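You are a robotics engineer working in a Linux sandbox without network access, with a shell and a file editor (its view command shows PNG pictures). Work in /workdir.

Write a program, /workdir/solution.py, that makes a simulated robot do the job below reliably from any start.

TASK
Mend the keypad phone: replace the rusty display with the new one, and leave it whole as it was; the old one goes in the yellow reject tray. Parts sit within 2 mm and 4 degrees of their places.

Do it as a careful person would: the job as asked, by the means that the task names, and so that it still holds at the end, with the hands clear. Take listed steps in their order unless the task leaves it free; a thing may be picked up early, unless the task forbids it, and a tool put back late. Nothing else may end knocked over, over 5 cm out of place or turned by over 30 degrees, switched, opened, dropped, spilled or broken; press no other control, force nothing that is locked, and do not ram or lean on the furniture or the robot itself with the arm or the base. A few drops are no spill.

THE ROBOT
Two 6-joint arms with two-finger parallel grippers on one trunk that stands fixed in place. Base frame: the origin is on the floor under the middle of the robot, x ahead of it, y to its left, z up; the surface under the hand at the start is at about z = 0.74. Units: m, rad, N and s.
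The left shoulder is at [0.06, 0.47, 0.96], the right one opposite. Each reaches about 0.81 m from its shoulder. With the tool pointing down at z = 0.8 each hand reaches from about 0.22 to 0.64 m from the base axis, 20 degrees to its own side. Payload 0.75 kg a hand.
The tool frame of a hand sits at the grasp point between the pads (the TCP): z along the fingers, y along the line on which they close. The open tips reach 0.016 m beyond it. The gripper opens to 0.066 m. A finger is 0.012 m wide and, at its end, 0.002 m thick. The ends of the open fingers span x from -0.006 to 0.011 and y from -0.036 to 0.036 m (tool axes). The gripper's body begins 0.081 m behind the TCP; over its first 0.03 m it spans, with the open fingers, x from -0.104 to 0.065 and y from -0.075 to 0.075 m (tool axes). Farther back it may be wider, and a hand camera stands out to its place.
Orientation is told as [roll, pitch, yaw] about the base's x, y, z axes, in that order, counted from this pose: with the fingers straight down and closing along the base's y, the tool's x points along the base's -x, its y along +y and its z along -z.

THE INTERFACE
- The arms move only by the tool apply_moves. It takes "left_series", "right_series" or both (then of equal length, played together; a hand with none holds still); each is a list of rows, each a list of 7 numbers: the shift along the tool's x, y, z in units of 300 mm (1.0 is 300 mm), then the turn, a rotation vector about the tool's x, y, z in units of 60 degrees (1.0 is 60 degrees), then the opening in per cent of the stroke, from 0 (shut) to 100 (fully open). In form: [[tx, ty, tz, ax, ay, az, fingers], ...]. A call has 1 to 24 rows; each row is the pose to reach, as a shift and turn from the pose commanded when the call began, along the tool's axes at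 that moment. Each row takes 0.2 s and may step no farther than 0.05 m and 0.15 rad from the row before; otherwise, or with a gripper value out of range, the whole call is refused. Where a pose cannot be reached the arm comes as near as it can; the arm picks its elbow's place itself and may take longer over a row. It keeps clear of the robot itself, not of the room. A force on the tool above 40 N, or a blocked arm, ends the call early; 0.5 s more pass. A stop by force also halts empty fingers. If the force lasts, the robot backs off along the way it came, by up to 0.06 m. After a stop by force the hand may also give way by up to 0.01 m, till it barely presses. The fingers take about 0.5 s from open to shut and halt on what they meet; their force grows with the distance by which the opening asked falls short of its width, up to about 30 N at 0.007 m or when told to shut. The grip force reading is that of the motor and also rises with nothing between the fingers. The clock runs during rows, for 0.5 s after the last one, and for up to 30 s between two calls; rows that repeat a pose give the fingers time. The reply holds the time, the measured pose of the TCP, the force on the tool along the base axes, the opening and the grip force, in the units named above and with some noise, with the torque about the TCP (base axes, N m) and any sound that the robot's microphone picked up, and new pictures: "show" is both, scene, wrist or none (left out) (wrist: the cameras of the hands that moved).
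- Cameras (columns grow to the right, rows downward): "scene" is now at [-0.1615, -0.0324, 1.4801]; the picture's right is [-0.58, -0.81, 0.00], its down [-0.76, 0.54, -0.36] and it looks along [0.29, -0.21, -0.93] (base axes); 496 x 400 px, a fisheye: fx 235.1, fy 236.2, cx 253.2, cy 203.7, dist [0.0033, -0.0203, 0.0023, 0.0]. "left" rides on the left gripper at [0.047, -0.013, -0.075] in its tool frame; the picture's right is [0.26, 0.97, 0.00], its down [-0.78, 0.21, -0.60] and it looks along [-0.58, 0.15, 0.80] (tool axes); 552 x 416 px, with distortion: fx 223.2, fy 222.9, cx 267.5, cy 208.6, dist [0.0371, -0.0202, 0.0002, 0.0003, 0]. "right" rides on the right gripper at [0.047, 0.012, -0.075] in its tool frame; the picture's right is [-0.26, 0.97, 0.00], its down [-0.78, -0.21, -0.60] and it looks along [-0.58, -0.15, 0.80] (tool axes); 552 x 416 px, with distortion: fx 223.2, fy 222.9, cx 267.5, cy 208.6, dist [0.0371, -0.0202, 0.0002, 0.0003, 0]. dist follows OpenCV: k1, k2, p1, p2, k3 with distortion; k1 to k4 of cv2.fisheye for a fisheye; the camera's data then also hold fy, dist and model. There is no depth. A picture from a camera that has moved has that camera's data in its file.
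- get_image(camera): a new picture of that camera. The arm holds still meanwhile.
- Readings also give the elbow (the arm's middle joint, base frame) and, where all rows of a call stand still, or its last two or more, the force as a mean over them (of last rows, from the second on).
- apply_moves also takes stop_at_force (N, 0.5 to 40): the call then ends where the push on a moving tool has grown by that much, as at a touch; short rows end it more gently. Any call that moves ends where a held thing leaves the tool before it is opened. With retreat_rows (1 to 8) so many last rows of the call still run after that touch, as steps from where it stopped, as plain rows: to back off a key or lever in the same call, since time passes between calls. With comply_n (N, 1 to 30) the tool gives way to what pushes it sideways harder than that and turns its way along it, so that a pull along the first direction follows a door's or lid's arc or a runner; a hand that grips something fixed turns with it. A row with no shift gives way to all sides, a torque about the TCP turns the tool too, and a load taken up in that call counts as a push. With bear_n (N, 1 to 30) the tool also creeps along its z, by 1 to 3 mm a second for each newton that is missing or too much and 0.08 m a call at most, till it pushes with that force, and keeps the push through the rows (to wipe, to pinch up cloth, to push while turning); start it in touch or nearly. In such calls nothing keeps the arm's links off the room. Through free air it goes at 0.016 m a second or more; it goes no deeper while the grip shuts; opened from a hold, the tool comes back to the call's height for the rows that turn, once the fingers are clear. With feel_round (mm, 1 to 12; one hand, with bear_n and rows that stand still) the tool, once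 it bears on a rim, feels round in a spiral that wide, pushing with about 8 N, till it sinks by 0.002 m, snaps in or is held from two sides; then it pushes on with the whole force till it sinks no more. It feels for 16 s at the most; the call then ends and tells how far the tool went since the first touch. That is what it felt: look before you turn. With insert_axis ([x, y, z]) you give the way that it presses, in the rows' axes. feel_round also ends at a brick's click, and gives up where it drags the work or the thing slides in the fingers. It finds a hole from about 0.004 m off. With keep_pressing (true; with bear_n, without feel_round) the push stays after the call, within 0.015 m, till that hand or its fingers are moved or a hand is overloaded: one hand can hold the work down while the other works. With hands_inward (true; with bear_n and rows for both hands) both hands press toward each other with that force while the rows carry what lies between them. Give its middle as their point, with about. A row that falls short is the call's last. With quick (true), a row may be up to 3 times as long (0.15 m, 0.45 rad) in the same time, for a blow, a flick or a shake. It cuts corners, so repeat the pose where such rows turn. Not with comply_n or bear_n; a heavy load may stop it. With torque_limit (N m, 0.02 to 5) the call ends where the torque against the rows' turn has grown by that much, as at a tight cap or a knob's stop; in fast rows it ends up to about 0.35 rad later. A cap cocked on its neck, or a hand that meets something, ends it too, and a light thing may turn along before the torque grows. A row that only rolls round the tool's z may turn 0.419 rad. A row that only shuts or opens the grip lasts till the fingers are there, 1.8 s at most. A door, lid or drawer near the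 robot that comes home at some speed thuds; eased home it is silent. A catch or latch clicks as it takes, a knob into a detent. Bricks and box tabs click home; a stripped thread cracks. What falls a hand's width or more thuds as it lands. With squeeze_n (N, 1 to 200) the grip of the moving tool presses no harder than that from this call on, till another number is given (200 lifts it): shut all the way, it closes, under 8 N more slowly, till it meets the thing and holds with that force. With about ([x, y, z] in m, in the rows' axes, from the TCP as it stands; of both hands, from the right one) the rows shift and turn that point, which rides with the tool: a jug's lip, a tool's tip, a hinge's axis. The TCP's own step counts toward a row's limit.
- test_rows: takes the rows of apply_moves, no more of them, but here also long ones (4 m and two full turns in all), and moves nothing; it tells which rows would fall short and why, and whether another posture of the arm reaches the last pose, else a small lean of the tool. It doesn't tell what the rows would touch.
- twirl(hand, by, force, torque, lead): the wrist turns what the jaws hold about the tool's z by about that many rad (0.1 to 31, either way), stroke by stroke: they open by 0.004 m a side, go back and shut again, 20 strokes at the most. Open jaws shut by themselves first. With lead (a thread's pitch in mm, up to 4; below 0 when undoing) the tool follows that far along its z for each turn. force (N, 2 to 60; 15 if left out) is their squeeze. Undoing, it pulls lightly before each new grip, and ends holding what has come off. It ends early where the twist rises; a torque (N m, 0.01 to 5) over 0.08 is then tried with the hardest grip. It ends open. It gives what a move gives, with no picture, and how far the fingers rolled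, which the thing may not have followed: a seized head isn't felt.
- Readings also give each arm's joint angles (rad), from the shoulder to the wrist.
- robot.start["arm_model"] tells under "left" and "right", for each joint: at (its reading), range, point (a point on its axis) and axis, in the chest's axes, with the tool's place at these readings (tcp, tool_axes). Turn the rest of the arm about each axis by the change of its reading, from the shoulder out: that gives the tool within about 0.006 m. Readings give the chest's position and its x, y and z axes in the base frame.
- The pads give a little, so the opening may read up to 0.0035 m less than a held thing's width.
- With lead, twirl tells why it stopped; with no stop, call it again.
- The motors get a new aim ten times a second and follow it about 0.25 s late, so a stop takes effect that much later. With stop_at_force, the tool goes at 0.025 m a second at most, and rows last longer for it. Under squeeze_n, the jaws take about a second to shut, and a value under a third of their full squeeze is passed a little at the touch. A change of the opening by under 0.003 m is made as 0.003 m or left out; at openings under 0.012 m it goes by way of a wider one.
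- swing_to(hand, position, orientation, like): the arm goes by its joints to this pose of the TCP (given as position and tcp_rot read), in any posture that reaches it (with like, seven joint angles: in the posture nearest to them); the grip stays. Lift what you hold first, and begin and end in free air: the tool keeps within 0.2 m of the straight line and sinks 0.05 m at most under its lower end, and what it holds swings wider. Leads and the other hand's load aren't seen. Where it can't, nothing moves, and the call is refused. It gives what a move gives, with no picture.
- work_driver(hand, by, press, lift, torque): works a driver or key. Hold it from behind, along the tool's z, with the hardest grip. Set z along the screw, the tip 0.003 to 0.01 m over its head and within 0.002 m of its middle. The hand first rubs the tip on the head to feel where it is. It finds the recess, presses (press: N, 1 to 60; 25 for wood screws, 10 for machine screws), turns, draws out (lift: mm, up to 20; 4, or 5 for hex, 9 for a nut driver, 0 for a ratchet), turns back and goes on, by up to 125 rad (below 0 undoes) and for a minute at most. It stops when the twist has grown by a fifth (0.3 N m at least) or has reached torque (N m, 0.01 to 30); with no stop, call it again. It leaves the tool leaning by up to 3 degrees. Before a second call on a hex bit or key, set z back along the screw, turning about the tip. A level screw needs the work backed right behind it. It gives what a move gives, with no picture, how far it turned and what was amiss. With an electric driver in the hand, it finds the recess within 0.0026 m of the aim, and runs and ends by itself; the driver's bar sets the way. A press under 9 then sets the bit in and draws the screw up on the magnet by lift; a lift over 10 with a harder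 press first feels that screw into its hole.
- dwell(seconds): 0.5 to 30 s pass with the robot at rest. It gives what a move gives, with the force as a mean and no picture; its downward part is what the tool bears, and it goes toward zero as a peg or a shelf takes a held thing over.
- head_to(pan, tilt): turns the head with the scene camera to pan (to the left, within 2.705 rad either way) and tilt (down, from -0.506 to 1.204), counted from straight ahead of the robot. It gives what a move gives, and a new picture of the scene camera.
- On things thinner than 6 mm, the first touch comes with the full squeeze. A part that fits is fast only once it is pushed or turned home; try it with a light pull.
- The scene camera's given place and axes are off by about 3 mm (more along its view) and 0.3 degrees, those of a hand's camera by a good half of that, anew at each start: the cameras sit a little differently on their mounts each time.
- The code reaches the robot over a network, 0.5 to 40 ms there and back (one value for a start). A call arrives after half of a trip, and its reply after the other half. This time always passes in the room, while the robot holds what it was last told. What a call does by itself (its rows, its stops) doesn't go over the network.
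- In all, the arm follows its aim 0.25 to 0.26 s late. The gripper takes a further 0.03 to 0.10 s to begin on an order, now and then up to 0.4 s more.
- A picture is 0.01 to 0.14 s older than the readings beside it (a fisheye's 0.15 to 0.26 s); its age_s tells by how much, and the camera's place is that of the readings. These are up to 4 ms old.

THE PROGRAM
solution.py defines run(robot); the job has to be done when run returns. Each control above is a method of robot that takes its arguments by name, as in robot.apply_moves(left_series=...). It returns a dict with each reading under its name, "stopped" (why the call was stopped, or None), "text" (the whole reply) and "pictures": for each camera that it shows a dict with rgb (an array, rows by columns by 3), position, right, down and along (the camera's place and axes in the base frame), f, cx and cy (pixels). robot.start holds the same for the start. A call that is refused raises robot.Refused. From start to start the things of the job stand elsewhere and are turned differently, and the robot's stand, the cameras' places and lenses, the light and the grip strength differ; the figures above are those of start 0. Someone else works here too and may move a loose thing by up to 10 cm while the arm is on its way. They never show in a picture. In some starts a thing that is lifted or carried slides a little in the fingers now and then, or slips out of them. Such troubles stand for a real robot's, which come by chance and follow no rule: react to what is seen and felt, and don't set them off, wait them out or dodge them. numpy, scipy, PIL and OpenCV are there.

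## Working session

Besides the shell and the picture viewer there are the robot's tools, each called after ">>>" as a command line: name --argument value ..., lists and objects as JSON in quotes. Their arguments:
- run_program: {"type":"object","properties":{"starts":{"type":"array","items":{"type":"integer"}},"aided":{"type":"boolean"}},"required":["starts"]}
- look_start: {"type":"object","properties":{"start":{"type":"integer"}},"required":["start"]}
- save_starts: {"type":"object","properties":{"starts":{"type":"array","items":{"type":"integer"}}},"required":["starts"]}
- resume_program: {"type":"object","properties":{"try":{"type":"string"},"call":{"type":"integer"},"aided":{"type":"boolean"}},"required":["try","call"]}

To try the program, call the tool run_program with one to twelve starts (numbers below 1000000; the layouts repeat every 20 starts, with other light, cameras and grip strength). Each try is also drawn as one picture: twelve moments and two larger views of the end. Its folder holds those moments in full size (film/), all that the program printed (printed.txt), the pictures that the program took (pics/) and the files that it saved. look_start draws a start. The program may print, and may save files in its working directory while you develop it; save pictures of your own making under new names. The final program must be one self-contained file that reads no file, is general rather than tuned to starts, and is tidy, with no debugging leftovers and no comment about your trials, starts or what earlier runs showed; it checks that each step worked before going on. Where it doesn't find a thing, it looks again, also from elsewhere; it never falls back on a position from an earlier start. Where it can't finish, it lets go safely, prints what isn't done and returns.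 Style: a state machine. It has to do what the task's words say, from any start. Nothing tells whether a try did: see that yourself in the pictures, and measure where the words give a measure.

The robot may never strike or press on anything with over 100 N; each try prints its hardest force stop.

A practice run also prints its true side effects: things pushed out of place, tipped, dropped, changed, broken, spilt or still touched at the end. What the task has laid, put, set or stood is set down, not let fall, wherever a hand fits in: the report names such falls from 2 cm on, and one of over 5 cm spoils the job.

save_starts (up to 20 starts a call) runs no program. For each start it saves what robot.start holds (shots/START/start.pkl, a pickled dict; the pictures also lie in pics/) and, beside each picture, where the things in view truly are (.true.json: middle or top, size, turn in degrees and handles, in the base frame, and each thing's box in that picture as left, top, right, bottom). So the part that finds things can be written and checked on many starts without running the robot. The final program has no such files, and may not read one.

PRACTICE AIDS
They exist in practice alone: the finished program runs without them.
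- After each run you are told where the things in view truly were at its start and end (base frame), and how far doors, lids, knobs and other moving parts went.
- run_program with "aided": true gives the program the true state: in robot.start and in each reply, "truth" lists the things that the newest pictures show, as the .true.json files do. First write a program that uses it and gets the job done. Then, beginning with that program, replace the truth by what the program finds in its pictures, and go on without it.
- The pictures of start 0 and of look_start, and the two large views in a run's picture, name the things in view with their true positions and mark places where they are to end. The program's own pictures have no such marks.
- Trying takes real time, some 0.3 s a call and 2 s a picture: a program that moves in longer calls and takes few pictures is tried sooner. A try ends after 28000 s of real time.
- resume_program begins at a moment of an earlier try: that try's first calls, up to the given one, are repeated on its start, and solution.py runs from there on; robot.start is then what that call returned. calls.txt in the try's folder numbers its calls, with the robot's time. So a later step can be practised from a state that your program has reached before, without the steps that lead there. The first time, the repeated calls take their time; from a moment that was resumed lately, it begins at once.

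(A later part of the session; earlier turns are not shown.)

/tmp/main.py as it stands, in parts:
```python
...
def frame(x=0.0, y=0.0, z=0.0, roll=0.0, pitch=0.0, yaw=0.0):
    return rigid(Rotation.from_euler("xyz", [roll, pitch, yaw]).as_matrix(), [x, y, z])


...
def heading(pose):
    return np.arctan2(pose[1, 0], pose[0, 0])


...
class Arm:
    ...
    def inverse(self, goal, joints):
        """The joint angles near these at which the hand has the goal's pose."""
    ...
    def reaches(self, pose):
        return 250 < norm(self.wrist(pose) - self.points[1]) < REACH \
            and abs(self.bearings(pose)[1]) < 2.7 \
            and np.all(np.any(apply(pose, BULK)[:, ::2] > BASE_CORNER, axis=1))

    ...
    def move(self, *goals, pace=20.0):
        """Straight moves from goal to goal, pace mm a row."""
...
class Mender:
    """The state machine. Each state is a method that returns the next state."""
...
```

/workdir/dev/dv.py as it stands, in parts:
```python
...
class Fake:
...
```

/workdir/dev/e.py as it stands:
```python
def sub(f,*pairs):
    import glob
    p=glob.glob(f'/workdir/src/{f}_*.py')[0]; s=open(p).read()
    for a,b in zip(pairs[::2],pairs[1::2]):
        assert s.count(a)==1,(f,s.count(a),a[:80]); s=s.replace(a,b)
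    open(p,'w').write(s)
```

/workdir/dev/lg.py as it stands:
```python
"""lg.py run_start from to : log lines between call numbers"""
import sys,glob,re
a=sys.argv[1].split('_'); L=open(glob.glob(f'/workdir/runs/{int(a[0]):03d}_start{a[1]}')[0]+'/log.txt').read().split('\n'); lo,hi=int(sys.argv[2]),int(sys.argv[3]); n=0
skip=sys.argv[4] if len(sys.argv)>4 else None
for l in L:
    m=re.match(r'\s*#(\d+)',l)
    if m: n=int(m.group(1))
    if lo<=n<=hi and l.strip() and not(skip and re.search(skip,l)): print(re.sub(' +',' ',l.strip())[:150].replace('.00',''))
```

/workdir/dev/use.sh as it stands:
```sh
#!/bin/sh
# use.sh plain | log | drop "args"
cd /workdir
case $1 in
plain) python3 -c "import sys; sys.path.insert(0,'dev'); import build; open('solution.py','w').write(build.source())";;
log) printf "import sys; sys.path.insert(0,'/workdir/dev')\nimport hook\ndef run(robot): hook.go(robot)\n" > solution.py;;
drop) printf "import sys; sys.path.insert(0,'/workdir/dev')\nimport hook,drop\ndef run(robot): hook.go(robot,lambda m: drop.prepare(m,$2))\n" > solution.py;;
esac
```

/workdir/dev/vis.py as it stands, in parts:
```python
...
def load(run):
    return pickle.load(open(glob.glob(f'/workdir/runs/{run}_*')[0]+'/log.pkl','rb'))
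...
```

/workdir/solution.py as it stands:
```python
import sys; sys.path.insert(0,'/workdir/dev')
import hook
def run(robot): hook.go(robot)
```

>>> run_program --starts '[63,67,80,81,83,87,88,89,93,97]'

```text
start 63: the program ran to its end; ended at 490 s after 539 calls; force stops 0; side effects: none; picture: runs/045_start63/film.png
truly, at the start (base frame, m): new display middle [0.445, 0.033, 0.757], turned -121.0 degrees; front shell middle [0.385, -0.16, 0.771], turned -90.0 degrees; battery cover middle [0.385, -0.16, 0.778], turned -90.0 degrees; rejects top [0.305, 0.03, 0.744], turned -87.0 degrees; yellow reject tray middle [0.305, 0.03, 0.751], turned -87.0 degrees; parts board middle [0.445, 0.033, 0.747], turned -120.0 degrees; parts board middle [0.355, -0.36, 0.747], turned -90.0 degrees; leaflet middle [0.66, -0.118, 0.873], turned -83.0 degrees; yellow small plug middle [0.431, 0.304, 0.744], turned -90.0 degrees; orange keypad phone middle [0.546, 0.278, 0.772], turned -90.0 degrees; yellow lead middle [0.289, 0.325, 0.742]; yellow wide plug middle [0.431, 0.346, 0.744], turned -90.0 degrees; purple phone middle [0.567, 0.366, 0.772], turned -90.0 degrees
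truly, at the end (base frame, m): new display middle [0.406, -0.16, 0.771], turned -90.0 degrees; front shell middle [0.385, -0.16, 0.771], turned -90.0 degrees; battery cover middle [0.385, -0.16, 0.778], turned -90.0 degrees; rusty display middle [0.305, 0.031, 0.746], turned -87.0 degrees; rejects top [0.305, 0.03, 0.744], turned -87.0 degrees; yellow lead middle [0.289, 0.325, 0.742]; parts board middle [0.355, -0.36, 0.747], turned -90.0 degrees; yellow wide plug middle [0.431, 0.346, 0.744], turned -90.0 degrees; green phone middle [0.564, 0.454, 0.772], turned -90.0 degrees; purple phone middle [0.567, 0.366, 0.772], turned -90.0 degrees; orange keypad phone middle [0.546, 0.278, 0.772], turned -90.0 degrees; yellow reject tray middle [0.305, 0.03, 0.751], turned -87.0 degrees

start 67: the program ran to its end; ended at 492 s after 519 calls; force stops 0; side effects: none; picture: runs/045_start67/film.png
truly, at the start (base frame, m): new display middle [0.426, 0.137, 0.757], turned -100.0 degrees; front shell middle [0.435, -0.11, 0.771], turned -90.0 degrees; battery cover middle [0.435, -0.11, 0.778], turned -90.0 degrees; rejects top [0.374, 0.009, 0.744], turned -84.0 degrees; parts board middle [0.426, 0.137, 0.747], turned -99.0 degrees; yellow reject tray middle [0.374, 0.009, 0.751], turned -84.0 degrees; parts board middle [0.405, -0.31, 0.747], turned -90.0 degrees; yellow lead middle [0.339, 0.375, 0.742]; leaflet middle [0.661, -0.188, 0.873], turned -89.0 degrees; yellow wide plug middle [0.481, 0.396, 0.744], turned -90.0 degrees; orange keypad phone middle [0.596, 0.328, 0.772], turned -90.0 degrees
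truly, at the end (base frame, m): new display middle [0.456, -0.11, 0.771], turned -90.0 degrees; front shell middle [0.435, -0.11, 0.771], turned -90.0 degrees; battery cover middle [0.435, -0.11, 0.778], turned -90.0 degrees; rusty display middle [0.376, 0.011, 0.746], turned -84.0 degrees; rejects top [0.374, 0.008, 0.744], turned -84.0 degrees; yellow lead middle [0.339, 0.375, 0.742]; parts board middle [0.405, -0.31, 0.747], turned -90.0 degrees; orange keypad phone middle [0.596, 0.328, 0.772], turned -90.0 degrees; parts board middle [0.426, 0.137, 0.747], turned -99.0 degrees; purple phone middle [0.617, 0.416, 0.772], turned -90.0 degrees; green phone middle [0.614, 0.504, 0.772], turned -90.0 degrees; leaflet middle [0.661, -0.188, 0.873], turned -89.0 degrees

start 80: the program ran to its end; ended at 505 s after 535 calls; force stops 0; side effects: none; picture: runs/045_start80/film.png
truly, at the start (base frame, m): new display middle [0.464, 0.107, 0.757], turned -99.0 degrees; front shell middle [0.385, -0.11, 0.771], turned -90.0 degrees; battery cover middle [0.385, -0.11, 0.778], turned -90.0 degrees; rejects top [0.305, 0.08, 0.744], turned -87.0 degrees; parts board middle [0.355, -0.31, 0.747], turned -90.0 degrees; yellow reject tray middle [0.305, 0.08, 0.751], turned -87.0 degrees; parts board middle [0.464, 0.107, 0.747], turned -98.0 degrees; leaflet middle [0.686, -0.011, 0.873], turned -98.0 degrees; yellow lead middle [0.289, 0.375, 0.742]; yellow small plug middle [0.431, 0.354, 0.744], turned -90.0 degrees
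truly, at the end (base frame, m): new display middle [0.406, -0.11, 0.771], turned -90.0 degrees; front shell middle [0.385, -0.11, 0.771], turned -90.0 degrees; battery cover middle [0.385, -0.11, 0.778], turned -90.0 degrees; rusty display middle [0.306, 0.08, 0.746], turned -41.0 degrees; rejects top [0.305, 0.08, 0.744], turned -87.0 degrees; yellow lead middle [0.289, 0.375, 0.742]; parts board middle [0.355, -0.31, 0.747], turned -90.0 degrees; orange keypad phone middle [0.546, 0.328, 0.772], turned -90.0 degrees; purple phone middle [0.567, 0.416, 0.772], turned -90.0 degrees; green phone middle [0.564, 0.504, 0.772], turned -90.0 degrees; yellow reject tray middle [0.305, 0.08, 0.751], turned -87.0 degrees; parts board middle [0.464, 0.107, 0.747], turned -98.0 degrees

start 81: the program ran to its end; ended at 734 s after 763 calls; force stops 0; side effects: none; picture: runs/045_start81/film.png
truly, at the start (base frame, m): new display middle [0.517, 0.182, 0.757], turned -116.0 degrees; front shell middle [0.485, -0.06, 0.771], turned -90.0 degrees; battery cover middle [0.485, -0.06, 0.778], turned -90.0 degrees; rejects top [0.419, 0.047, 0.744], turned -173.0 degrees; yellow reject tray middle [0.419, 0.047, 0.751], turned -173.0 degrees; parts board middle [0.517, 0.182, 0.747], turned -115.0 degrees; parts board middle [0.455, -0.26, 0.747], turned -90.0 degrees; yellow lead middle [0.389, 0.425, 0.742]
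truly, at the end (base frame, m): new display middle [0.506, -0.06, 0.771], turned -90.0 degrees; phone board middle [0.485, -0.06, 0.775], turned -90.0 degrees; front shell middle [0.485, -0.06, 0.771], turned -90.0 degrees; battery cover middle [0.485, -0.06, 0.778], turned -90.0 degrees; rusty display middle [0.421, 0.052, 0.746], turned 115.0 degrees; rejects top [0.421, 0.052, 0.744], turned -176.0 degrees; yellow lead middle [0.389, 0.425, 0.742]; parts board middle [0.455, -0.26, 0.747], turned -90.0 degrees; parts board middle [0.517, 0.182, 0.747], turned -115.0 degrees; orange keypad phone middle [0.646, 0.378, 0.772], turned -90.0 degrees; purple phone middle [0.667, 0.466, 0.772], turned -90.0 degrees; yellow reject tray middle [0.421, 0.052, 0.751], turned -176.0 degrees; green phone middle [0.664, 0.554, 0.772], turned -90.0 degrees

start 83: the program ran to its end; ended at 490 s after 526 calls; force stops 0; side effects: none; picture: runs/045_start83/film.png
truly, at the start (base frame, m): new display middle [0.445, 0.033, 0.757], turned -121.0 degrees; front shell middle [0.385, -0.16, 0.771], turned -90.0 degrees; battery cover middle [0.385, -0.16, 0.778], turned -90.0 degrees; rejects top [0.305, 0.03, 0.744], turned -87.0 degrees; yellow reject tray middle [0.305, 0.03, 0.751], turned -87.0 degrees; parts board middle [0.445, 0.033, 0.747], turned -120.0 degrees; parts board middle [0.355, -0.36, 0.747], turned -90.0 degrees; yellow small plug middle [0.431, 0.304, 0.744], turned -90.0 degrees; yellow lead middle [0.289, 0.325, 0.742]; orange keypad phone middle [0.546, 0.278, 0.772], turned -90.0 degrees; yellow wide plug middle [0.431, 0.346, 0.744], turned -90.0 degrees; leaflet middle [0.66, -0.118, 0.873], turned -83.0 degrees;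 purple phone middle [0.567, 0.366, 0.772], turned -90.0 degrees; brown pin plug middle [0.435, 0.422, 0.744], turned -90.0 degrees
truly, at the end (base frame, m): new display middle [0.406, -0.16, 0.771], turned -90.0 degrees; phone board middle [0.385, -0.16, 0.775], turned -90.0 degrees; front shell middle [0.385, -0.16, 0.771], turned -90.0 degrees; battery cover middle [0.385, -0.16, 0.778], turned -90.0 degrees; rusty display middle [0.306, 0.032, 0.746], turned -87.0 degrees; rejects top [0.305, 0.03, 0.744], turned -87.0 degrees; yellow lead middle [0.289, 0.325, 0.742]; parts board middle [0.355, -0.36, 0.747], turned -90.0 degrees; yellow wide plug middle [0.431, 0.346, 0.744], turned -90.0 degrees; green phone middle [0.564, 0.454, 0.772], turned -90.0 degrees; purple phone middle [0.567, 0.366, 0.772], turned -90.0 degrees; orange keypad phone middle [0.546, 0.278, 0.772], turned -90.0 degrees; yellow reject tray middle [0.305, 0.03, 0.751], turned -87.0 degrees

start 87: the program ran to its end; ended at 518 s after 549 calls; force stops 0; side effects: none; picture: runs/045_start87/film.png
truly, at the start (base frame, m): new display middle [0.426, 0.137, 0.757], turned -100.0 degrees; front shell middle [0.435, -0.11, 0.771], turned -90.0 degrees; battery cover middle [0.435, -0.11, 0.778], turned -90.0 degrees; rejects top [0.374, 0.009, 0.744], turned -84.0 degrees; parts board middle [0.426, 0.137, 0.747], turned -99.0 degrees; yellow reject tray middle [0.374, 0.009, 0.751], turned -84.0 degrees; parts board middle [0.405, -0.31, 0.747], turned -90.0 degrees; yellow small plug middle [0.481, 0.354, 0.744], turned -90.0 degrees; yellow lead middle [0.339, 0.375, 0.742]; orange keypad phone middle [0.596, 0.328, 0.772], turned -90.0 degrees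; yellow wide plug middle [0.481, 0.396, 0.744], turned -90.0 degrees; leaflet middle [0.661, -0.188, 0.873], turned -89.0 degrees; purple phone middle [0.617, 0.416, 0.772], turned -90.0 degrees; brown pin plug middle [0.485, 0.472, 0.744], turned -90.0 degrees
truly, at the end (base frame, m): new display middle [0.456, -0.11, 0.771], turned -90.0 degrees; front shell middle [0.435, -0.11, 0.771], turned -90.0 degrees; battery cover middle [0.435, -0.11, 0.778], turned -89.0 degrees; rusty display middle [0.374, 0.009, 0.746], turned -84.0 degrees; rejects top [0.374, 0.009, 0.744], turned -84.0 degrees; yellow lead middle [0.339, 0.375, 0.742]; parts board middle [0.405, -0.31, 0.747], turned -90.0 degrees; yellow wide plug middle [0.481, 0.396, 0.744], turned -90.0 degrees; yellow small plug middle [0.481, 0.354, 0.744], turned -90.0 degrees; brown pin plug middle [0.485, 0.472, 0.744], turned -90.0 degrees; orange keypad phone middle [0.596, 0.328, 0.772], turned -90.0 degrees; parts board middle [0.426, 0.137, 0.747], turned -99.0 degrees; purple phone middle [0.617, 0.416, 0.772], turned -90.0 degrees; green phone middle [0.614, 0.504, 0.772], turned -90.0 degrees; leaflet middle [0.661, -0.188, 0.873], turned -89.0 degrees

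start 88: the program ran to its end; ended at 605 s after 629 calls; force stops 0; side effects: none; picture: runs/045_start88/film.png
truly, at the start (base frame, m): new display middle [0.524, 0.05, 0.757], turned -76.0 degrees; front shell middle [0.435, -0.06, 0.771], turned -90.0 degrees; battery cover middle [0.435, -0.06, 0.778], turned -90.0 degrees; rejects top [0.355, 0.13, 0.744], turned -87.0 degrees; yellow reject tray middle [0.355, 0.13, 0.751], turned -87.0 degrees; parts board middle [0.405, -0.26, 0.747], turned -90.0 degrees; parts board middle [0.524, 0.05, 0.747], turned -75.0 degrees; yellow lead middle [0.339, 0.425, 0.742]; leaflet middle [0.709, 0.039, 0.873], turned -88.0 degrees; orange keypad phone middle [0.596, 0.378, 0.772], turned -90.0 degrees
truly, at the end (base frame, m): new display middle [0.456, -0.06, 0.771], turned -90.0 degrees; phone board middle [0.435, -0.06, 0.775], turned -90.0 degrees; front shell middle [0.435, -0.06, 0.771], turned -90.0 degrees; battery cover middle [0.435, -0.06, 0.778], turned -90.0 degrees; rusty display middle [0.357, 0.131, 0.746], turned -87.0 degrees; rejects top [0.355, 0.13, 0.744], turned -87.0 degrees; yellow lead middle [0.339, 0.425, 0.742]; parts board middle [0.405, -0.258, 0.747], turned -90.0 degrees; brown pin plug middle [0.485, 0.522, 0.744], turned -90.0 degrees; yellow reject tray middle [0.355, 0.13, 0.751], turned -87.0 degrees; orange keypad phone middle [0.596, 0.378, 0.772], turned -90.0 degrees; purple phone middle [0.617, 0.466, 0.772], turned -90.0 degrees; green phone middle [0.614, 0.554, 0.772], turned -90.0 degrees

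start 89: the program ran to its end; ended at 480 s after 521 calls; force stops 0; side effects: none; picture: runs/045_start89/film.png
truly, at the start (base frame, m): new display middle [0.493, 0.017, 0.757], turned -75.0 degrees; front shell middle [0.435, -0.21, 0.771], turned -90.0 degrees; battery cover middle [0.435, -0.21, 0.778], turned -90.0 degrees; rejects top [0.355, -0.02, 0.744], turned -87.0 degrees; parts board middle [0.405, -0.41, 0.747], turned -90.0 degrees; yellow reject tray middle [0.355, -0.02, 0.751], turned -87.0 degrees; parts board middle [0.493, 0.017, 0.747], turned -74.0 degrees; leaflet middle [0.673, -0.197, 0.873], turned -91.0 degrees; yellow lead middle [0.339, 0.275, 0.742]
truly, at the end (base frame, m): new display middle [0.456, -0.21, 0.771], turned -90.0 degrees; front shell middle [0.435, -0.21, 0.771], turned -90.0 degrees; battery cover middle [0.435, -0.21, 0.778], turned -90.0 degrees; rusty display middle [0.356, -0.02, 0.746], turned -87.0 degrees; rejects top [0.355, -0.021, 0.744], turned -87.0 degrees; parts board middle [0.405, -0.41, 0.747], turned -90.0 degrees; yellow lead middle [0.339, 0.275, 0.742]; brown pin plug middle [0.485, 0.372, 0.744], turned -90.0 degrees; yellow wide plug middle [0.48, 0.296, 0.744], turned -90.0 degrees; yellow small plug middle [0.481, 0.254, 0.744], turned -90.0 degrees; green phone middle [0.614, 0.404, 0.772], turned -90.0 degrees; purple phone middle [0.617, 0.316, 0.772], turned -90.0 degrees; orange keypad phone middle [0.596, 0.228, 0.772], turned -90.0 degrees; leaflet middle [0.673, -0.197, 0.873], turned -91.0 degrees; yellow reject tray middle [0.355, -0.021, 0.751], turned -87.0 degrees

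start 93: the program ran to its end; ended at 595 s after 626 calls; force stops 0; side effects: none; picture: runs/045_start93/film.png
truly, at the start (base frame, m): new display middle [0.422, 0.195, 0.757], turned -125.0 degrees; front shell middle [0.435, -0.06, 0.771], turned -90.0 degrees; battery cover middle [0.435, -0.06, 0.778], turned -90.0 degrees; rejects top [0.372, 0.066, 0.744], turned 6.0 degrees; yellow reject tray middle [0.372, 0.066, 0.751], turned 6.0 degrees; parts board middle [0.422, 0.195, 0.747], turned -124.0 degrees; parts board middle [0.405, -0.26, 0.747], turned -90.0 degrees; yellow lead middle [0.339, 0.425, 0.742]; leaflet middle [0.714, -0.122, 0.873], turned -103.0 degrees; orange keypad phone middle [0.596, 0.378, 0.772], turned -90.0 degrees; yellow wide plug middle [0.481, 0.446, 0.744], turned -90.0 degrees
truly, at the end (base frame, m): new display middle [0.456, -0.06, 0.771], turned -90.0 degrees; front shell middle [0.435, -0.06, 0.771], turned -90.0 degrees; battery cover middle [0.435, -0.06, 0.778], turned -90.0 degrees; rusty display middle [0.372, 0.063, 0.746], turned -174.0 degrees; rejects top [0.372, 0.066, 0.744], turned 6.0 degrees; yellow lead middle [0.339, 0.425, 0.742]; parts board middle [0.405, -0.26, 0.747], turned -90.0 degrees; yellow small plug middle [0.481, 0.404, 0.744], turned -90.0 degrees; yellow wide plug middle [0.481, 0.446, 0.744], turned -90.0 degrees; parts board middle [0.422, 0.195, 0.747], turned -124.0 degrees; orange keypad phone middle [0.596, 0.378, 0.772], turned -90.0 degrees; purple phone middle [0.617, 0.466, 0.772], turned -90.0 degrees; green phone middle [0.614, 0.554, 0.772], turned -90.0 degrees; yellow reject tray middle [0.372, 0.066, 0.751], turned 6.0 degrees

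start 97: the program ran to its end; ended at 559 s after 551 calls; force stops 0; side effects: none; picture: runs/045_start97/film.png
truly, at the start (base frame, m): new display middle [0.474, 0.046, 0.757], turned -89.0 degrees; front shell middle [0.435, -0.06, 0.771], turned -90.0 degrees; battery cover middle [0.435, -0.06, 0.778], turned -90.0 degrees; rejects top [0.355, 0.13, 0.744], turned -87.0 degrees; parts board middle [0.405, -0.26, 0.747], turned -90.0 degrees; yellow reject tray middle [0.355, 0.13, 0.751], turned -87.0 degrees; parts board middle [0.474, 0.046, 0.747], turned -88.0 degrees; leaflet middle [0.701, -0.035, 0.873], turned -84.0 degrees; yellow lead middle [0.339, 0.425, 0.742]; orange keypad phone middle [0.596, 0.378, 0.772], turned -90.0 degrees
truly, at the end (base frame, m): new display middle [0.456, -0.06, 0.771], turned -90.0 degrees; front shell middle [0.435, -0.06, 0.771], turned -90.0 degrees; battery cover middle [0.435, -0.06, 0.778], turned -89.0 degrees; rusty display middle [0.357, 0.129, 0.746], turned -87.0 degrees; rejects top [0.355, 0.131, 0.744], turned -87.0 degrees; yellow lead middle [0.339, 0.425, 0.742]; parts board middle [0.405, -0.26, 0.747], turned -90.0 degrees; yellow reject tray middle [0.355, 0.131, 0.751], turned -87.0 degrees; orange keypad phone middle [0.596, 0.378, 0.772], turned -90.0 degrees; purple phone middle [0.617, 0.466, 0.772], turned -90.0 degrees; green phone middle [0.614, 0.554, 0.772], turned -90.0 degrees
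```

```bash
cd /workdir; python3 dev/sm.py 45; grep -h "PRINT" runs/045_*/log.txt | cut -c1-140; sed -n '/== look rusty/,/== look new/p' runs/045_start81/log.txt | grep -v "steer\|  move\|  open" | cut -c1-150 | head -120
```

```text
045_63  cov:L bat:L cha:L boa:L rus:L new:LIg boa:Ig cha:IgP bat:Ig cov:IgP END#536 
045_67  cov:L bat:L cha:L boa:L rus:L new:LIg boa:Ig cha:IgP bat:Ig cov:IgP END#516 
045_80  cov:L bat:L cha:L boa:L rus:L new:LIg boa:Ig cha:IgP bat:Ig cov:IgP END#532 
045_81  cov:L bat:L cha:L boa:L rus:LL new:L<right arm stopped: out of reach>#272<right arm does not reach that far>#273<right arm does not reach that far>#274<right arm does not reach that far>#275<right arm does not reach that far>#276<right arm does not reach that far>#277<right arm does not reach that far>#278<right arm does not reach that far>#279I<SLIP>#301SLI<SLIP>#353Ig boa:Ig cha:IgP bat:Ig cov:IgP END#760 
045_83  cov:L bat:L cha:L boa:L rus:L new:LIg boa:Ig cha:IgP bat:Ig cov:IgP END#523 
045_87  cov:L bat:L cha:L boa:L rus:L new:LIg boa:Ig<SLIP>#332 cha:IgP bat:Ig cov:IgP END#546 
045_88  cov:L bat:L cha:L boa:L rus:LL new:LIg boa:Ig cha:IgP bat:Ig cov:IgP END#626 
045_89  cov:L bat:L cha:L boa:L rus:L new:Ig boa:Iggg cha:IgP bat:Ig cov:IgP END#518 
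045_93  cov:L bat:L cha:L boa:L rus:LL new:LIg boa:Ig cha:IgP bat:Ig cov:IgP END#623 
045_97  cov:L bat:L cha:L boa:L rus:LL new:LIg boa:Ig cha:IgP bat:Ig cov:IgP END#548 
PRINT new display to jig: the right arm stopped: out of reach
PRINT new display to jig: the right arm does not reach that far
PRINT new display to jig: the right arm does not reach that far
PRINT new display to jig: the right arm does not reach that far
PRINT new display to jig: the right arm does not reach that far
PRINT new display to jig: the right arm does not reach that far
PRINT new display to jig: the right arm does not reach that far
PRINT new display to jig: the right arm does not reach that far
PRINT new display to jig: the right arm stopped: stopped in row 11 (right hand): the held thing left the tool; the commanded pose is now the
PRINT new display to jig: the right arm stopped: stopped in row 13 (right hand): the held thing left the tool; the commanded pose is now the
PRINT board to jig: the right arm stopped: stopped in row 5 (right hand): the held thing left the tool; the commanded pose is now the measur
#154 == look rusty display > reject tray
    #159 reject tray ok 1.00/143/0.9 n2 [421.15 48.23 737.35 | 57 33 -1478]
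  level left [-1.13 -5.06 0.00 | -59 13 1] trim [-20. -25.  54.  54. -62. -39.]
    #163 rusty display ok 0.97/187/0.9 n5 [506.55 -60.10 768.02 | 7 3 -20]
#163 == pick rusty display > reject tray
    #168 rusty display ok 0.98/187/0.9 n4 [506.31 -60.01 768.23 | 4 2 -21]
  plan right 0.15 relay [310.00 -84.00 740.00 | 0 0 0]
    #171 rusty display ok 0.97/187/0.9 n1 [506.64 -60.01 768.38 | 6 2 -21]
    #173 rusty display ok 0.96/184/0.9 n1 [506.01 -59.61 768.42 | 7 4 -20]
    #175 rusty display ok 0.97/187/0.9 n1 [506.25 -59.54 768.26 | 6 5 -19]
    #177 rusty display ok 0.97/183/0.9 n1 [506.14 -59.78 768.46 | 5 5 -20]
  seen rusty display pick [-0.06 -0.00 0.07 | 2 3 1] 0.95
    #179 rusty display ok 0.95/145/0.9 n1 [506.23 -59.89 769.40 | 10 6 -17]
  -- lift
#181 == lay rusty display > reject tray
    #184 rusty display ok 0.94/146/0.8 n1 [308.44 -82.00 790.52 | 1 -5 -1]
  -- touch_down
  -- release
#193 == look rusty display > reject tray
    #195 rusty display ok 0.98/187/0.9 n9 [311.29 -82.90 739.70 | 5 3 -1]
#195 == pick rusty display > reject tray
  plan right 0.20  [420.03 43.16 744.00 | -0 -0 -2677]
    #198 rusty display ok 0.97/187/0.9 n1 [311.12 -83.00 739.78 | 4 5 -3]
    #200 rusty display ok 0.97/187/0.9 n1 [311.22 -82.98 740.02 | 3 11 -2]
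    #202 rusty display ok 0.97/187/0.9 n1 [311.05 -83.01 740.11 | 0 15 -3]
    #204 rusty display ok 0.94/187/0.8 n1 [310.92 -82.69 740.14 | 0 16 -3]
    #206 rusty display ok 0.95/185/0.9 n1 [310.72 -82.78 740.15 | 0 18 -2]
    #208 rusty display ok 0.87/149/0.7 n1 [310.76 -81.92 740.23 | 7 18 -7]
  -- lift
#210 == lay rusty display > reject tray
    #214 rusty display ok 0.89/149/0.8 n1 [418.15 40.51 788.94 | -4 -4 -2680]
    #214 reject tray ok 1.00/113/0.9 n1 [419.15 46.69 739.55 | -0 5 -1476]
  -- touch_down
  -- release
#221 == look rusty display > reject tray
    #223 rusty display ok 0.98/205/0.9 n9 [418.57 46.94 743.48 | 7 -41 -2673]
    #224 reject tray ok 1.00/118/0.9 n1 [419.02 46.98 739.38 | 0 7 -1476]
#224 == look new display > jig
```

```bash
cd /workdir; python3 dev/lg.py 45_81 255 305 'steer' | cut -c1-150; sed -n 268,282p runs/045_start81/calls.txt | cut -c1-400
```

```text
#264 == look new display > jig
move [-0.36 -1.20 -0.44 | 1 -1 -1] f [ 3.2 -6.3 -1.5]
#266 new display ok 1/187/0.9 n5 [322.12 -48.10 735.74 | -0 4 -1]
#266 == pick new display > jig
move [0.16 -1.55 1.36 | -4 -0 -4] f [ 0.6 0.1 -0.7]
PRINT new display to jig: the right arm stopped: out of reach
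#272 == recover new display > jig
-- release
open 45.0 -> 44.7 [308.94 -400.17 962.36 | 7 9 -2781] f [-0.2 0.4 -1.2]
PRINT new display to jig: the right arm does not reach that far
#273 == recover new display > jig
-- release
open 45.0 -> 44.7 [310.96 -400.13 964.69 | 16 11 -2781] f [-0.9 -0.2 -1.7]
PRINT new display to jig: the right arm does not reach that far
#274 == recover new display > jig
-- release
open 45.0 -> 44.7 [312.46 -400.01 966.21 | 25 12 -2783] f [0.6 1.3 0.1]
PRINT new display to jig: the right arm does not reach that far
#275 == recover new display > jig
-- release
open 45.0 -> 44.7 [314.68 -400.11 968.14 | 35 11 -2785] f [-0.2 -0.9 -0.6]
PRINT new display to jig: the right arm does not reach that far
#276 == recover new display > jig
-- release
open 45.0 -> 44.7 [315.56 -400.19 969.16 | 42 12 -2785] f [ 0.9 0.1 -0.9]
PRINT new display to jig: the right arm does not reach that far
#277 == recover new display > jig
-- release
open 45.0 -> 44.7 [316.53 -400.07 970.17 | 48 13 -2784] f [ 0.7 0.3 -1.5]
PRINT new display to jig: the right arm does not reach that far
#278 == recover new display > jig
-- release
open 45.0 -> 44.7 [317.46 -400.17 970.88 | 50 13 -2786] f [-0.3 0.4 -1.1]
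PRINT new display to jig: the right arm does not reach that far
#279 == recover new display > jig
-- release
open 45.0 -> 44.7 [317.91 -400.25 971.70 | 55 14 -2786] f [-1.1 -0.1 -1.2]
move [3.08 0.04 6.25 | 5 -19 -1] f [ 0.1 0.1 -1.9]
#282 == look new display > jig
move [-0.65 -0.60 0.11 | -2 -2 -6] f [-1.2 -3.7 0.9]
move [0.14 -0.80 -1.11 | -3 2 -5] f [0. 0.4 0.2]
#286 new display ok 1/187/0.9 n7 [317.79 -49.93 739.20 | 1 8 -37]
#286 == pick new display > jig
plan right 0.15 [505.92 -60.88 769 | 0 -0 -22]
open 45000000000001 -> 44.7 [309.13 -48.65 783 | -1 2 -6] f [ 0.8 0.3 -0.5]
move [-1.51 1.07 1.68 | 3 -3 3] f [ 2.2 3.8 -1.4]
#289 new display ok 1/187/0.9 n1 [318 -49.28 739.99 | 4 7 -34]
move [1.03 -0.65 -0.66 | -2 2 -0] f [-2.1 -2.7 1.1]
#291 new display ok 0.99/187/0.9 n1 [317.86 -49.31 740.42 | 5 8 -34]
move [-0.17 -0.40 0.12 | 0 1 -3] f [0.6 1.4 1.6]
#293 new display ok 1/187/0.9 n1 [317.85 -49.10 740.42 | 5 8 -34]
#295 new display ok 0.97/187/0.9 n1 [317.93 -49.16 740.48 | 5 9 -34]
open 0 -> 36.7 [317.21 -48.89 742.85 | -2 -139 -40] f [ 0. 0.9 -0.2]
#297 new display ok 0.97/147/0.9 n1 [317.62 -48.92 740.60 | 2 8 -38]
-- lift
move [-0.95 0.27 0.13 | -2 2 -1] f [ 1.4 2.8 -1.9]
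move [-1.39 -2.49 -1.88 | -9 6 -4] f [ 0.2 1.7 -2.4]
#299 == insert new display > jig
move [1.31 1.25 3.40 | 5 -5 5] f [ 0.5 2. -1.6]
## STOP stopped in row 11 (right hand): the held thing left the tool; the commanded pose is now the measured one
PRINT new display to jig: the right arm stopped: stopped in row 11 (right hand): the held thing left the tool; the commanded pose is now the measured 
#301 == recover new display > jig
-- release
open 45000000000001 -> 45.0 [458.07 -54.64 792.62 | 4 -153 -34] f [ 0.3 0.1 -2.1]
move [3.09 3.33 13.26 | 23 -22 -2] f [-0.4 0.6 -2.2]
#304 == look new display > jig
move [-0.12 -1.43 -0.14 | 3 4 -4] f [-4.7 -3.9 0. ]
268 311.8 s swing_to
269 317.2 s apply_moves
270 322.5 s apply_moves
271 327.8 s apply_moves
272 330.3 s apply_moves
273 331.7 s apply_moves
274 333.0 s apply_moves
275 334.3 s apply_moves
276 335.6 s apply_moves
277 336.9 s apply_moves
278 338.3 s apply_moves
279 339.6 s apply_moves
280 340.9 s apply_moves
281 342.8 s apply_moves
282 343.6 s swing_to
```

```bash
cd /workdir/dev; python3 - <<'E'
from hook import *
m=Mender(Fake(1)); a=m.arms[0]; print(a.limits.T, a.joints)
MOT=pickle.load(open('/workdir/runs/045_start81/mot.pkl','rb'))
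R=[x for x in MOT if x[0]=='right']
for i,(s,q,j,f,n) in enumerate(R):
    if abs(j[5])>1.8 or (i and abs(R[i-1][2][5])>1.8): print(i,n,q[0].round(2),q[-1].round(2),j.round(2))
E
```

```text
[[-3.05 -1.82  0.03 -3.05 -1.83 -3.05]
 [ 3.05  1.22  3.11  3.05  2.2   3.05]] [0.9  0.24 1.26 0.   1.66 0.89]
137 drive [0.91 0.63 1.49 0.16 1.13 0.84] [ 1.    1.06  0.65 -0.11  1.24 -2.57] [ 1.    1.06  0.69 -0.12  1.23 -2.57]
138 drive [ 1.    1.04  0.68 -0.12  1.23 -2.57] [ 1.01  1.13  0.64 -0.12  1.18 -2.56] [ 1.    1.14  0.66 -0.11  1.19 -2.56]
139 steer [ 1.01  1.14  0.63 -0.12  1.19 -2.56] [ 1.01  1.14  0.63 -0.12  1.19 -2.56] [ 1.    1.14  0.66 -0.11  1.18 -2.56]
140 steer [ 1.01  1.12  0.66 -0.12  1.17 -2.56] [ 1.01  1.12  0.66 -0.12  1.17 -2.56] [ 1.    1.14  0.67 -0.11  1.17 -2.56]
141 steer [ 1.01  1.13  0.64 -0.12  1.18 -2.56] [ 1.01  1.13  0.64 -0.12  1.18 -2.56] [ 1.    1.14  0.66 -0.11  1.17 -2.56]
142 steer [ 1.01  1.14  0.63 -0.12  1.18 -2.56] [ 1.01  1.14  0.63 -0.12  1.18 -2.56] [ 1.    1.14  0.65 -0.12  1.18 -2.56]
143 push [ 1.    1.12  0.65 -0.12  1.18 -2.56] [ 1.    1.12  0.65 -0.12  1.18 -2.56] [ 1.    1.14  0.68 -0.12  1.16 -2.56]
144 drive [ 1.    1.1   0.67 -0.11  1.17 -2.56] [ 1.    1.06  0.65 -0.11  1.21 -2.57] [ 1.    1.1   0.66 -0.11  1.21 -2.57]
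145 drive [ 1.01  1.06  0.66 -0.11  1.21 -2.56] [ 1.02  0.98  0.74 -0.16  1.17 -2.54] [ 1.02  1.01  0.76 -0.15  1.16 -2.53]
146 drive [ 1.02  0.97  0.75 -0.15  1.16 -2.54] [ 1.02  0.92  0.66 -0.14  1.3  -2.56] [ 1.02  0.96  0.68 -0.15  1.3  -2.56]
147 push [ 0.27 -0.32  2.16 -0.    1.28  3.06] [ 0.27 -0.32  2.16 -0.    1.28  3.06] [ 0.27 -0.3   2.16 -0.    1.28  3.06]
148 push [ 0.27 -0.32  2.15 -0.    1.28  3.06] [ 0.27 -0.32  2.15 -0.    1.28  3.06] [ 0.27 -0.3   2.15 -0.    1.28  3.06]
149 push [ 0.27 -0.32  2.15 -0.    1.28  3.06] [ 0.27 -0.32  2.15 -0.    1.28  3.06] [ 0.27 -0.31  2.15 -0.    1.28  3.06]
150 push [ 0.27 -0.32  2.14 -0.    1.28  3.06] [ 0.27 -0.32  2.14 -0.    1.28  3.06] [ 0.27 -0.31  2.14 -0.01  1.28  3.06]
151 push [ 0.27 -0.32  2.14 -0.01  1.28  3.06] [ 0.27 -0.32  2.14 -0.01  1.28  3.06] [ 0.26 -0.31  2.14 -0.    1.28  3.06]
152 push [ 0.26 -0.32  2.13 -0.    1.28  3.06] [ 0.26 -0.32  2.13 -0.    1.28  3.06] [ 0.26 -0.31  2.14 -0.    1.28  3.05]
153 push [ 0.26 -0.32  2.13 -0.    1.28  3.05] [ 0.26 -0.32  2.13 -0.    1.28  3.05] [ 0.26 -0.31  2.14 -0.    1.28  3.05]
154 push [ 0.26 -0.32  2.13 -0.    1.28  3.05] [ 0.26 -0.32  2.13 -0.    1.28  3.05] [ 0.26 -0.31  2.13 -0.    1.28  3.05]
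155 drive [ 0.26 -0.33  2.12 -0.    1.28  3.05] [ 0.26 -0.35  2.05 -0.    1.37  3.06] [ 0.26 -0.33  2.05 -0.    1.37  3.05]
156 drive [ 0.26 -0.34  2.05 -0.    1.36  3.05] [ 1.04  0.61  1.39 -0.01  1.13  1.04] [ 1.04  0.61  1.4  -0.01  1.13  1.05]
```

```bash
cd /workdir/dev; python3 - <<'E'
from e import sub
sub('a','''def quarters(angle):''','''def wrapped(angle):
    return (angle + np.pi) % (2 * np.pi) - np.pi


def quarters(angle):''')
sub('d','(heading(pose) - plane + np.pi) % (2 * np.pi) - np.pi','wrapped(heading(pose) - plane)',
'''        joints = self.inverse(goal, self.joints + self.trim) - self.trim
''','''        joints = wrapped(self.inverse(goal, self.joints + self.trim) - self.trim)
''',
'''        if excess > 20 or np.any((path < self.limits[:, 0]) | (path > self.limits[:, 1])):
''','''        low, high = np.sort([*self.limits.T, self.joints - 0.03, self.joints + 0.03], 0)[[0, -1]]
        if excess > 20 or np.any((path < low) | (path > high)):
''')
E
python3 - <<'E'
from hook import *
m=Mender(Fake(1))
rng=np.random.default_rng(0)
for a in m.arms:
    park=frame(300,400*a.sign,960); ref=a.inverse(park,a.joints); j0=a.joints.copy(); bad=n=0
    for _ in range(1500):
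        p=frame(rng.uniform(240,540),rng.uniform(-400,400),rng.uniform(855,940),yaw=rng.uniform(-np.pi,np.pi))@frame(roll=rng.uniform(-.4,.4),pitch=rng.uniform(-.5,.5))
        if not a.reaches(p): continue
        # reach it the way move() does
        a.joints=ref.copy(); out=[]; a.drive=lambda path: (out.append(path), setattr(a,'joints',path[-1]))
        try: a.move(p)
        except Trouble: continue
        n+=1; j=wrapped(a.inverse(park,a.joints))
        if np.abs(j-ref).max()>.01: bad+=1; bad<4 and print(a.side,a.joints.round(2),j.round(2))
    print(a.side,ref.round(2),n,bad)
E
```

```text
right [ 0.28 -0.31  2.17  0.    1.27  0.28] 591 0
left [ 0.28 -0.31  2.17  0.    1.27  0.28] 614 0
```

```bash
cd /workdir/dev; python3 - <<'E'
from e import sub
sub('d','''        low, high = np.sort([*self.limits.T, self.joints - 0.03, self.joints + 0.03], 0)[[0, -1]]
''','''        low = np.minimum(self.limits[:, 0], self.joints - 0.03)
        high = np.maximum(self.limits[:, 1], self.joints + 0.03)
''')
E
cd ..; cat runs/040_start5/solution.py; dev/use.sh drop "seed=6"; cat solution.py
```

```text
import sys; sys.path.insert(0,'/workdir/dev')
import hook,drop
def run(robot): hook.go(robot,lambda m: drop.prepare(m,seed=5))
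import sys; sys.path.insert(0,'/workdir/dev')
import hook,drop
def run(robot): hook.go(robot,lambda m: drop.prepare(m,seed=6))
```

>>> run_program --starts '[5,1,7,13,9,14]' --aided true

```text
start 5: the program ran to its end; ended at 1096 s after 997 calls; force stops 0; side effects: none; picture: runs/046_start5/film.png
truly, at the start (base frame, m): new display middle [0.432, 0.109, 0.757], turned -75.0 degrees; front shell middle [0.385, -0.11, 0.771], turned -90.0 degrees; battery cover middle [0.385, -0.11, 0.778], turned -90.0 degrees; rejects top [0.305, 0.08, 0.744], turned -87.0 degrees; parts board middle [0.355, -0.31, 0.747], turned -90.0 degrees; yellow reject tray middle [0.305, 0.08, 0.751], turned -87.0 degrees; parts board middle [0.432, 0.109, 0.747], turned -74.0 degrees; leaflet middle [0.681, -0.075, 0.873], turned -100.0 degrees; yellow lead middle [0.289, 0.375, 0.742]
truly, at the end (base frame, m): new display middle [0.406, -0.11, 0.771], turned -90.0 degrees; front shell middle [0.385, -0.11, 0.771], turned -90.0 degrees; battery cover middle [0.385, -0.11, 0.778], turned -90.0 degrees; rusty display middle [0.308, 0.08, 0.746], turned -87.0 degrees; rejects top [0.305, 0.08, 0.744], turned -87.0 degrees; yellow lead middle [0.289, 0.375, 0.742]; parts board middle [0.356, -0.317, 0.747], turned -89.0 degrees; orange keypad phone middle [0.546, 0.328, 0.772], turned -90.0 degrees; purple phone middle [0.567, 0.416, 0.772], turned -90.0 degrees; green phone middle [0.564, 0.504, 0.772], turned -90.0 degrees; parts board middle [0.432, 0.109, 0.747], turned -74.0 degrees; yellow reject tray middle [0.305, 0.08, 0.751], turned -87.0 degrees

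start 1: the program ran to its end; ended at 1493 s after 1289 calls; force stops 0; side effects: none; picture: runs/046_start1/film.png
truly, at the start (base frame, m): new display middle [0.517, 0.182, 0.757], turned -116.0 degrees; front shell middle [0.485, -0.06, 0.771], turned -90.0 degrees; battery cover middle [0.485, -0.06, 0.778], turned -90.0 degrees; rejects top [0.419, 0.047, 0.744], turned -173.0 degrees; yellow reject tray middle [0.419, 0.047, 0.751], turned -173.0 degrees; parts board middle [0.517, 0.182, 0.747], turned -115.0 degrees; parts board middle [0.455, -0.26, 0.747], turned -90.0 degrees; yellow lead middle [0.389, 0.425, 0.742]
truly, at the end (base frame, m): phone board middle [0.485, -0.06, 0.775], turned -90.0 degrees; blue battery middle [0.469, -0.06, 0.781], turned -90.0 degrees; front shell middle [0.485, -0.06, 0.771], turned -90.0 degrees; inner chassis middle [0.485, -0.06, 0.777], turned -90.0 degrees; battery cover middle [0.485, -0.06, 0.778], turned -90.0 degrees; rusty display middle [0.418, 0.043, 0.746], turned -174.0 degrees; rejects top [0.419, 0.047, 0.744], turned -173.0 degrees; yellow lead middle [0.389, 0.425, 0.742]; parts board middle [0.454, -0.273, 0.747], turned -88.0 degrees; parts board middle [0.517, 0.182, 0.747], turned -115.0 degrees; orange keypad phone middle [0.646, 0.378, 0.772], turned -90.0 degrees; purple phone middle [0.667, 0.466, 0.772], turned -90.0 degrees; yellow reject tray middle [0.419, 0.047, 0.751], turned -173.0 degrees; green phone middle [0.664, 0.554, 0.772], turned -90.0 degrees

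start 7: the program ran to its end; ended at 1276 s after 1166 calls; force stops 0; side effects: none; picture: runs/046_start7/film.png
truly, at the start (base frame, m): new display middle [0.426, 0.137, 0.757], turned -100.0 degrees; front shell middle [0.435, -0.11, 0.771], turned -90.0 degrees; battery cover middle [0.435, -0.11, 0.778], turned -90.0 degrees; rejects top [0.374, 0.009, 0.744], turned -84.0 degrees; parts board middle [0.426, 0.137, 0.747], turned -99.0 degrees; parts board middle [0.405, -0.31, 0.747], turned -90.0 degrees; yellow reject tray middle [0.374, 0.009, 0.751], turned -84.0 degrees; leaflet middle [0.661, -0.188, 0.873], turned -89.0 degrees; yellow lead middle [0.339, 0.375, 0.742]; yellow wide plug middle [0.481, 0.396, 0.744], turned -90.0 degrees; orange keypad phone middle [0.596, 0.328, 0.772], turned -90.0 degrees
truly, at the end (base frame, m): blue battery middle [0.419, -0.11, 0.781], turned -90.0 degrees; front shell middle [0.435, -0.11, 0.771], turned -90.0 degrees; inner chassis middle [0.435, -0.11, 0.777], turned -89.0 degrees; battery cover middle [0.435, -0.11, 0.778], turned -89.0 degrees; rusty display middle [0.371, 0.022, 0.746], turned 99.0 degrees; rejects top [0.37, 0.021, 0.744], turned -82.0 degrees; yellow lead middle [0.339, 0.375, 0.742]; parts board middle [0.402, -0.323, 0.747], turned -90.0 degrees; orange keypad phone middle [0.596, 0.328, 0.772], turned -90.0 degrees; parts board middle [0.426, 0.137, 0.747], turned -99.0 degrees; purple phone middle [0.617, 0.416, 0.772], turned -90.0 degrees; green phone middle [0.614, 0.504, 0.772], turned -90.0 degrees; leaflet middle [0.661, -0.188, 0.873], turned -89.0 degrees

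start 13: the program ran to its end; ended at 1257 s after 1111 calls; force stops 0; side effects: none; picture: runs/046_start13/film.png
truly, at the start (base frame, m): new display middle [0.422, 0.195, 0.757], turned -125.0 degrees; front shell middle [0.435, -0.06, 0.771], turned -90.0 degrees; battery cover middle [0.435, -0.06, 0.778], turned -90.0 degrees; rejects top [0.372, 0.066, 0.744], turned 6.0 degrees; parts board middle [0.405, -0.26, 0.747], turned -90.0 degrees; yellow reject tray middle [0.372, 0.066, 0.751], turned 6.0 degrees; leaflet middle [0.714, -0.122, 0.873], turned -103.0 degrees; parts board middle [0.422, 0.195, 0.747], turned -124.0 degrees
truly, at the end (base frame, m): blue battery middle [0.419, -0.06, 0.781], turned -90.0 degrees; front shell middle [0.435, -0.06, 0.771], turned -90.0 degrees; inner chassis middle [0.435, -0.06, 0.777], turned -90.0 degrees; battery cover middle [0.435, -0.06, 0.778], turned -90.0 degrees; rusty display middle [0.372, 0.065, 0.746], turned -174.0 degrees; rejects top [0.372, 0.066, 0.744], turned 6.0 degrees; yellow lead middle [0.339, 0.425, 0.742]; parts board middle [0.395, -0.277, 0.747], turned -86.0 degrees; parts board middle [0.422, 0.195, 0.747], turned -124.0 degrees; orange keypad phone middle [0.596, 0.378, 0.772], turned -90.0 degrees; purple phone middle [0.617, 0.466, 0.772], turned -90.0 degrees; green phone middle [0.614, 0.554, 0.772], turned -90.0 degrees; yellow reject tray middle [0.372, 0.066, 0.751], turned 6.0 degrees

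start 9: the program ran to its end; ended at 1725 s after 1634 calls; force stops 0; side effects: none; picture: runs/046_start9/film.png
truly, at the start (base frame, m): new display middle [0.493, 0.017, 0.757], turned -75.0 degrees; front shell middle [0.435, -0.21, 0.771], turned -90.0 degrees; battery cover middle [0.435, -0.21, 0.778], turned -90.0 degrees; rejects top [0.355, -0.02, 0.744], turned -87.0 degrees; yellow reject tray middle [0.355, -0.02, 0.751], turned -87.0 degrees; parts board middle [0.405, -0.41, 0.747], turned -90.0 degrees; parts board middle [0.493, 0.017, 0.747], turned -74.0 degrees; leaflet middle [0.673, -0.197, 0.873], turned -91.0 degrees; yellow lead middle [0.339, 0.275, 0.742]; orange keypad phone middle [0.596, 0.228, 0.772], turned -90.0 degrees; brown pin plug middle [0.485, 0.372, 0.744], turned -90.0 degrees; purple phone middle [0.617, 0.316, 0.772], turned -90.0 degrees
truly, at the end (base frame, m): blue battery middle [0.419, -0.21, 0.781], turned -90.0 degrees; front shell middle [0.435, -0.21, 0.771], turned -90.0 degrees; inner chassis middle [0.435, -0.21, 0.777], turned -90.0 degrees; battery cover middle [0.435, -0.21, 0.778], turned -90.0 degrees; rusty display middle [0.358, -0.019, 0.746], turned 95.0 degrees; rejects top [0.359, -0.019, 0.744], turned -85.0 degrees; parts board middle [0.406, -0.428, 0.747], turned -87.0 degrees; yellow lead middle [0.339, 0.275, 0.742]; green phone middle [0.614, 0.404, 0.772], turned -90.0 degrees; purple phone middle [0.617, 0.316, 0.772], turned -90.0 degrees; orange keypad phone middle [0.596, 0.228, 0.772], turned -90.0 degrees; leaflet middle [0.673, -0.197, 0.873], turned -91.0 degrees; yellow reject tray middle [0.359, -0.019, 0.751], turned -85.0 degrees

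start 14: the program ran to its end; ended at 1257 s after 1274 calls; force stops 0; side effects: none; picture: runs/046_start14/film.png
truly, at the start (base frame, m): new display middle [0.431, 0.076, 0.757], turned -97.0 degrees; front shell middle [0.385, -0.11, 0.771], turned -90.0 degrees; battery cover middle [0.385, -0.11, 0.778], turned -90.0 degrees; rejects top [0.305, 0.08, 0.744], turned -87.0 degrees; yellow reject tray middle [0.305, 0.08, 0.751], turned -87.0 degrees; parts board middle [0.431, 0.076, 0.747], turned -96.0 degrees; parts board middle [0.355, -0.31, 0.747], turned -90.0 degrees; leaflet middle [0.643, -0.088, 0.873], turned -95.0 degrees; yellow small plug middle [0.431, 0.354, 0.744], turned -90.0 degrees; orange keypad phone middle [0.546, 0.328, 0.772], turned -90.0 degrees; yellow lead middle [0.289, 0.375, 0.742]; yellow wide plug middle [0.431, 0.396, 0.744], turned -90.0 degrees
truly, at the end (base frame, m): blue battery middle [0.369, -0.11, 0.781], turned -90.0 degrees; front shell middle [0.385, -0.11, 0.771], turned -90.0 degrees; inner chassis middle [0.385, -0.11, 0.777], turned -90.0 degrees; battery cover middle [0.385, -0.11, 0.778], turned -90.0 degrees; rusty display middle [0.306, 0.079, 0.746], turned -41.0 degrees; rejects top [0.305, 0.08, 0.744], turned -87.0 degrees; yellow lead middle [0.289, 0.375, 0.742]; parts board middle [0.354, -0.317, 0.747], turned -90.0 degrees; orange keypad phone middle [0.546, 0.328, 0.772], turned -90.0 degrees; purple phone middle [0.567, 0.416, 0.772], turned -90.0 degrees; green phone middle [0.564, 0.504, 0.772], turned -90.0 degrees; yellow reject tray middle [0.305, 0.08, 0.751], turned -87.0 degrees; parts board middle [0.431, 0.076, 0.747], turned -96.0 degrees
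```

```bash
cd /workdir; python3 dev/sm.py 46; for s in 1 7 9 13 14; do grep "new display ok" runs/046_start$s/log.txt | tail -1 | cut -c1-150; done
```

```text
046_1  cov:L[d-162 t0 z15]L bat:L[d-88 t0 z15]L cha:L[d-45 t41 z0]NS<fingers did not close on it>#192STLL<chassis is not where it was>#298LL boa:L[d-63 t11 z0]NS<fingers did not close on it>#446STLLL rus:L[d19 t0 z0]L new:LI[d22 t0 z0]Ig boa:I[d-33 t12 z0]NSLIg cha:I[d-19 t179 z2^]ST(thud)<SLIP>#986L<SLIP>#1017IgP bat:I[d-221 t0 z15]Ig cov:I[d-150 t0 z15]IgP END#1286 
046_5  cov:L[d-37 t2 z6]NL bat:L[d-16 t6 z38]L cha:L[d-56 t2 z6]NSL boa:L[d-45 t14 z0]NSL rus:L[d116 t0 z0]SLL new:LI[d41 t10 z0]SLIg boa:I[d-16 t0 z37]Ig cha:I[d-41 t41 z0]NIgP bat:I[d-82 t12 z0]SLIg cov:I[d-62 t1 z6]NIgP END#994 
046_7  cov:L[d-33 t157 z0^]STLLL bat:L[d-64 t12 z0]SL cha:L[d-98 t9 z8]SL boa:L[d-8 t9 z33]SL rus:L[d63 t163 z0^]SL new:LI[d46 t0 z0]Ig boa:I[d-81 t27 z0]SLIg cha:I[d-52 t11 z0]NIgP bat:I[d-43 t169 z0^]STLLIg cov:I[d-27 t179 z6^]STLIggP END#1163 
046_9  cov:L[d-51 t170 z5^]STLLL bat:L[d-62 t12 z0]SL cha:L[d-146 t0 z15]L boa:L[d-52 t13 z0]NSL<SLIP>#348STLL rus:L[d33 t169 z0^]SL new:I[d73 t0 z0]Ig boa:I[d-77 t10 z0]NIgggg<it does not sink into its seat>#860LIg cha:I[d-48 t157 z-4^]ST<fingers do not get round it>#1033LSTLLLIgP bat:I[d-38 t167 z0^]ST<SLIP>#1300STL<battery is not where it was>#1366ILIg cov:I[d-21 t173 z0^]STLIgP END#1631 
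046_13  cov:L[d-275 t0 z15] bat:L[d-87 t0 z15]L cha:L[d-71 t20 z0]NSL boa:L[d-64 t1 z6]SL rus:L[d-39 t0 z0]L new:LI[d12 t0 z0]Ig boa:LLI[d-24 t169 z0^]NSTLIg cha:I[d-159 t0 z15]IgP bat:I[d-33 t31 z0]S<fingers did not close on it>#808STLIg cov:I[d-32 t171 z0^]STLIgP END#1108 
046_14  cov:L[d-229 t0 z15]L bat:L[d-56 t2 z6]L cha:L[d-30 t42 z0^]NS<fingers did not close on it>#209NS<fingers did not close on it>#249STLL boa:L[d-79 t25 z0]SL rus:L[d70 t0 z0]L new:LI[d71 t0 z0]Ig boa:I[d-73 t25 z0]SLILIg cha:I[d-163 t0 z15]IgP bat:I[d-69 t12 z0]SLIg cov:I[d-11 t167 z0^]STLIgP END#1271 
    #786 new display ok 1.00/187/0.9 n5 [506.58 -60.42 768.18 | -1 6 -33] T[506 -60] z769 y0 t0
    #510 new display ok 1.00/187/0.9 n5 [455.00 -116.32 768.56 | 1 9 -30] T[ 456 -110] z769 y0 t0
    #626 new display ok 1.00/187/0.9 n5 [454.44 -212.51 768.66 | -4 5 -16] T[ 456 -210] z769 y0 t0
    #442 new display ok 1.00/187/0.9 n5 [456.05 -57.19 767.81 | -4 6 6] T[456 -60] z769 y0 t0
    #646 new display ok 1.00/187/0.9 n6 [403.56 -104.54 767.69 | 2 9 15] T[ 406 -110] z769 y0 t0
```

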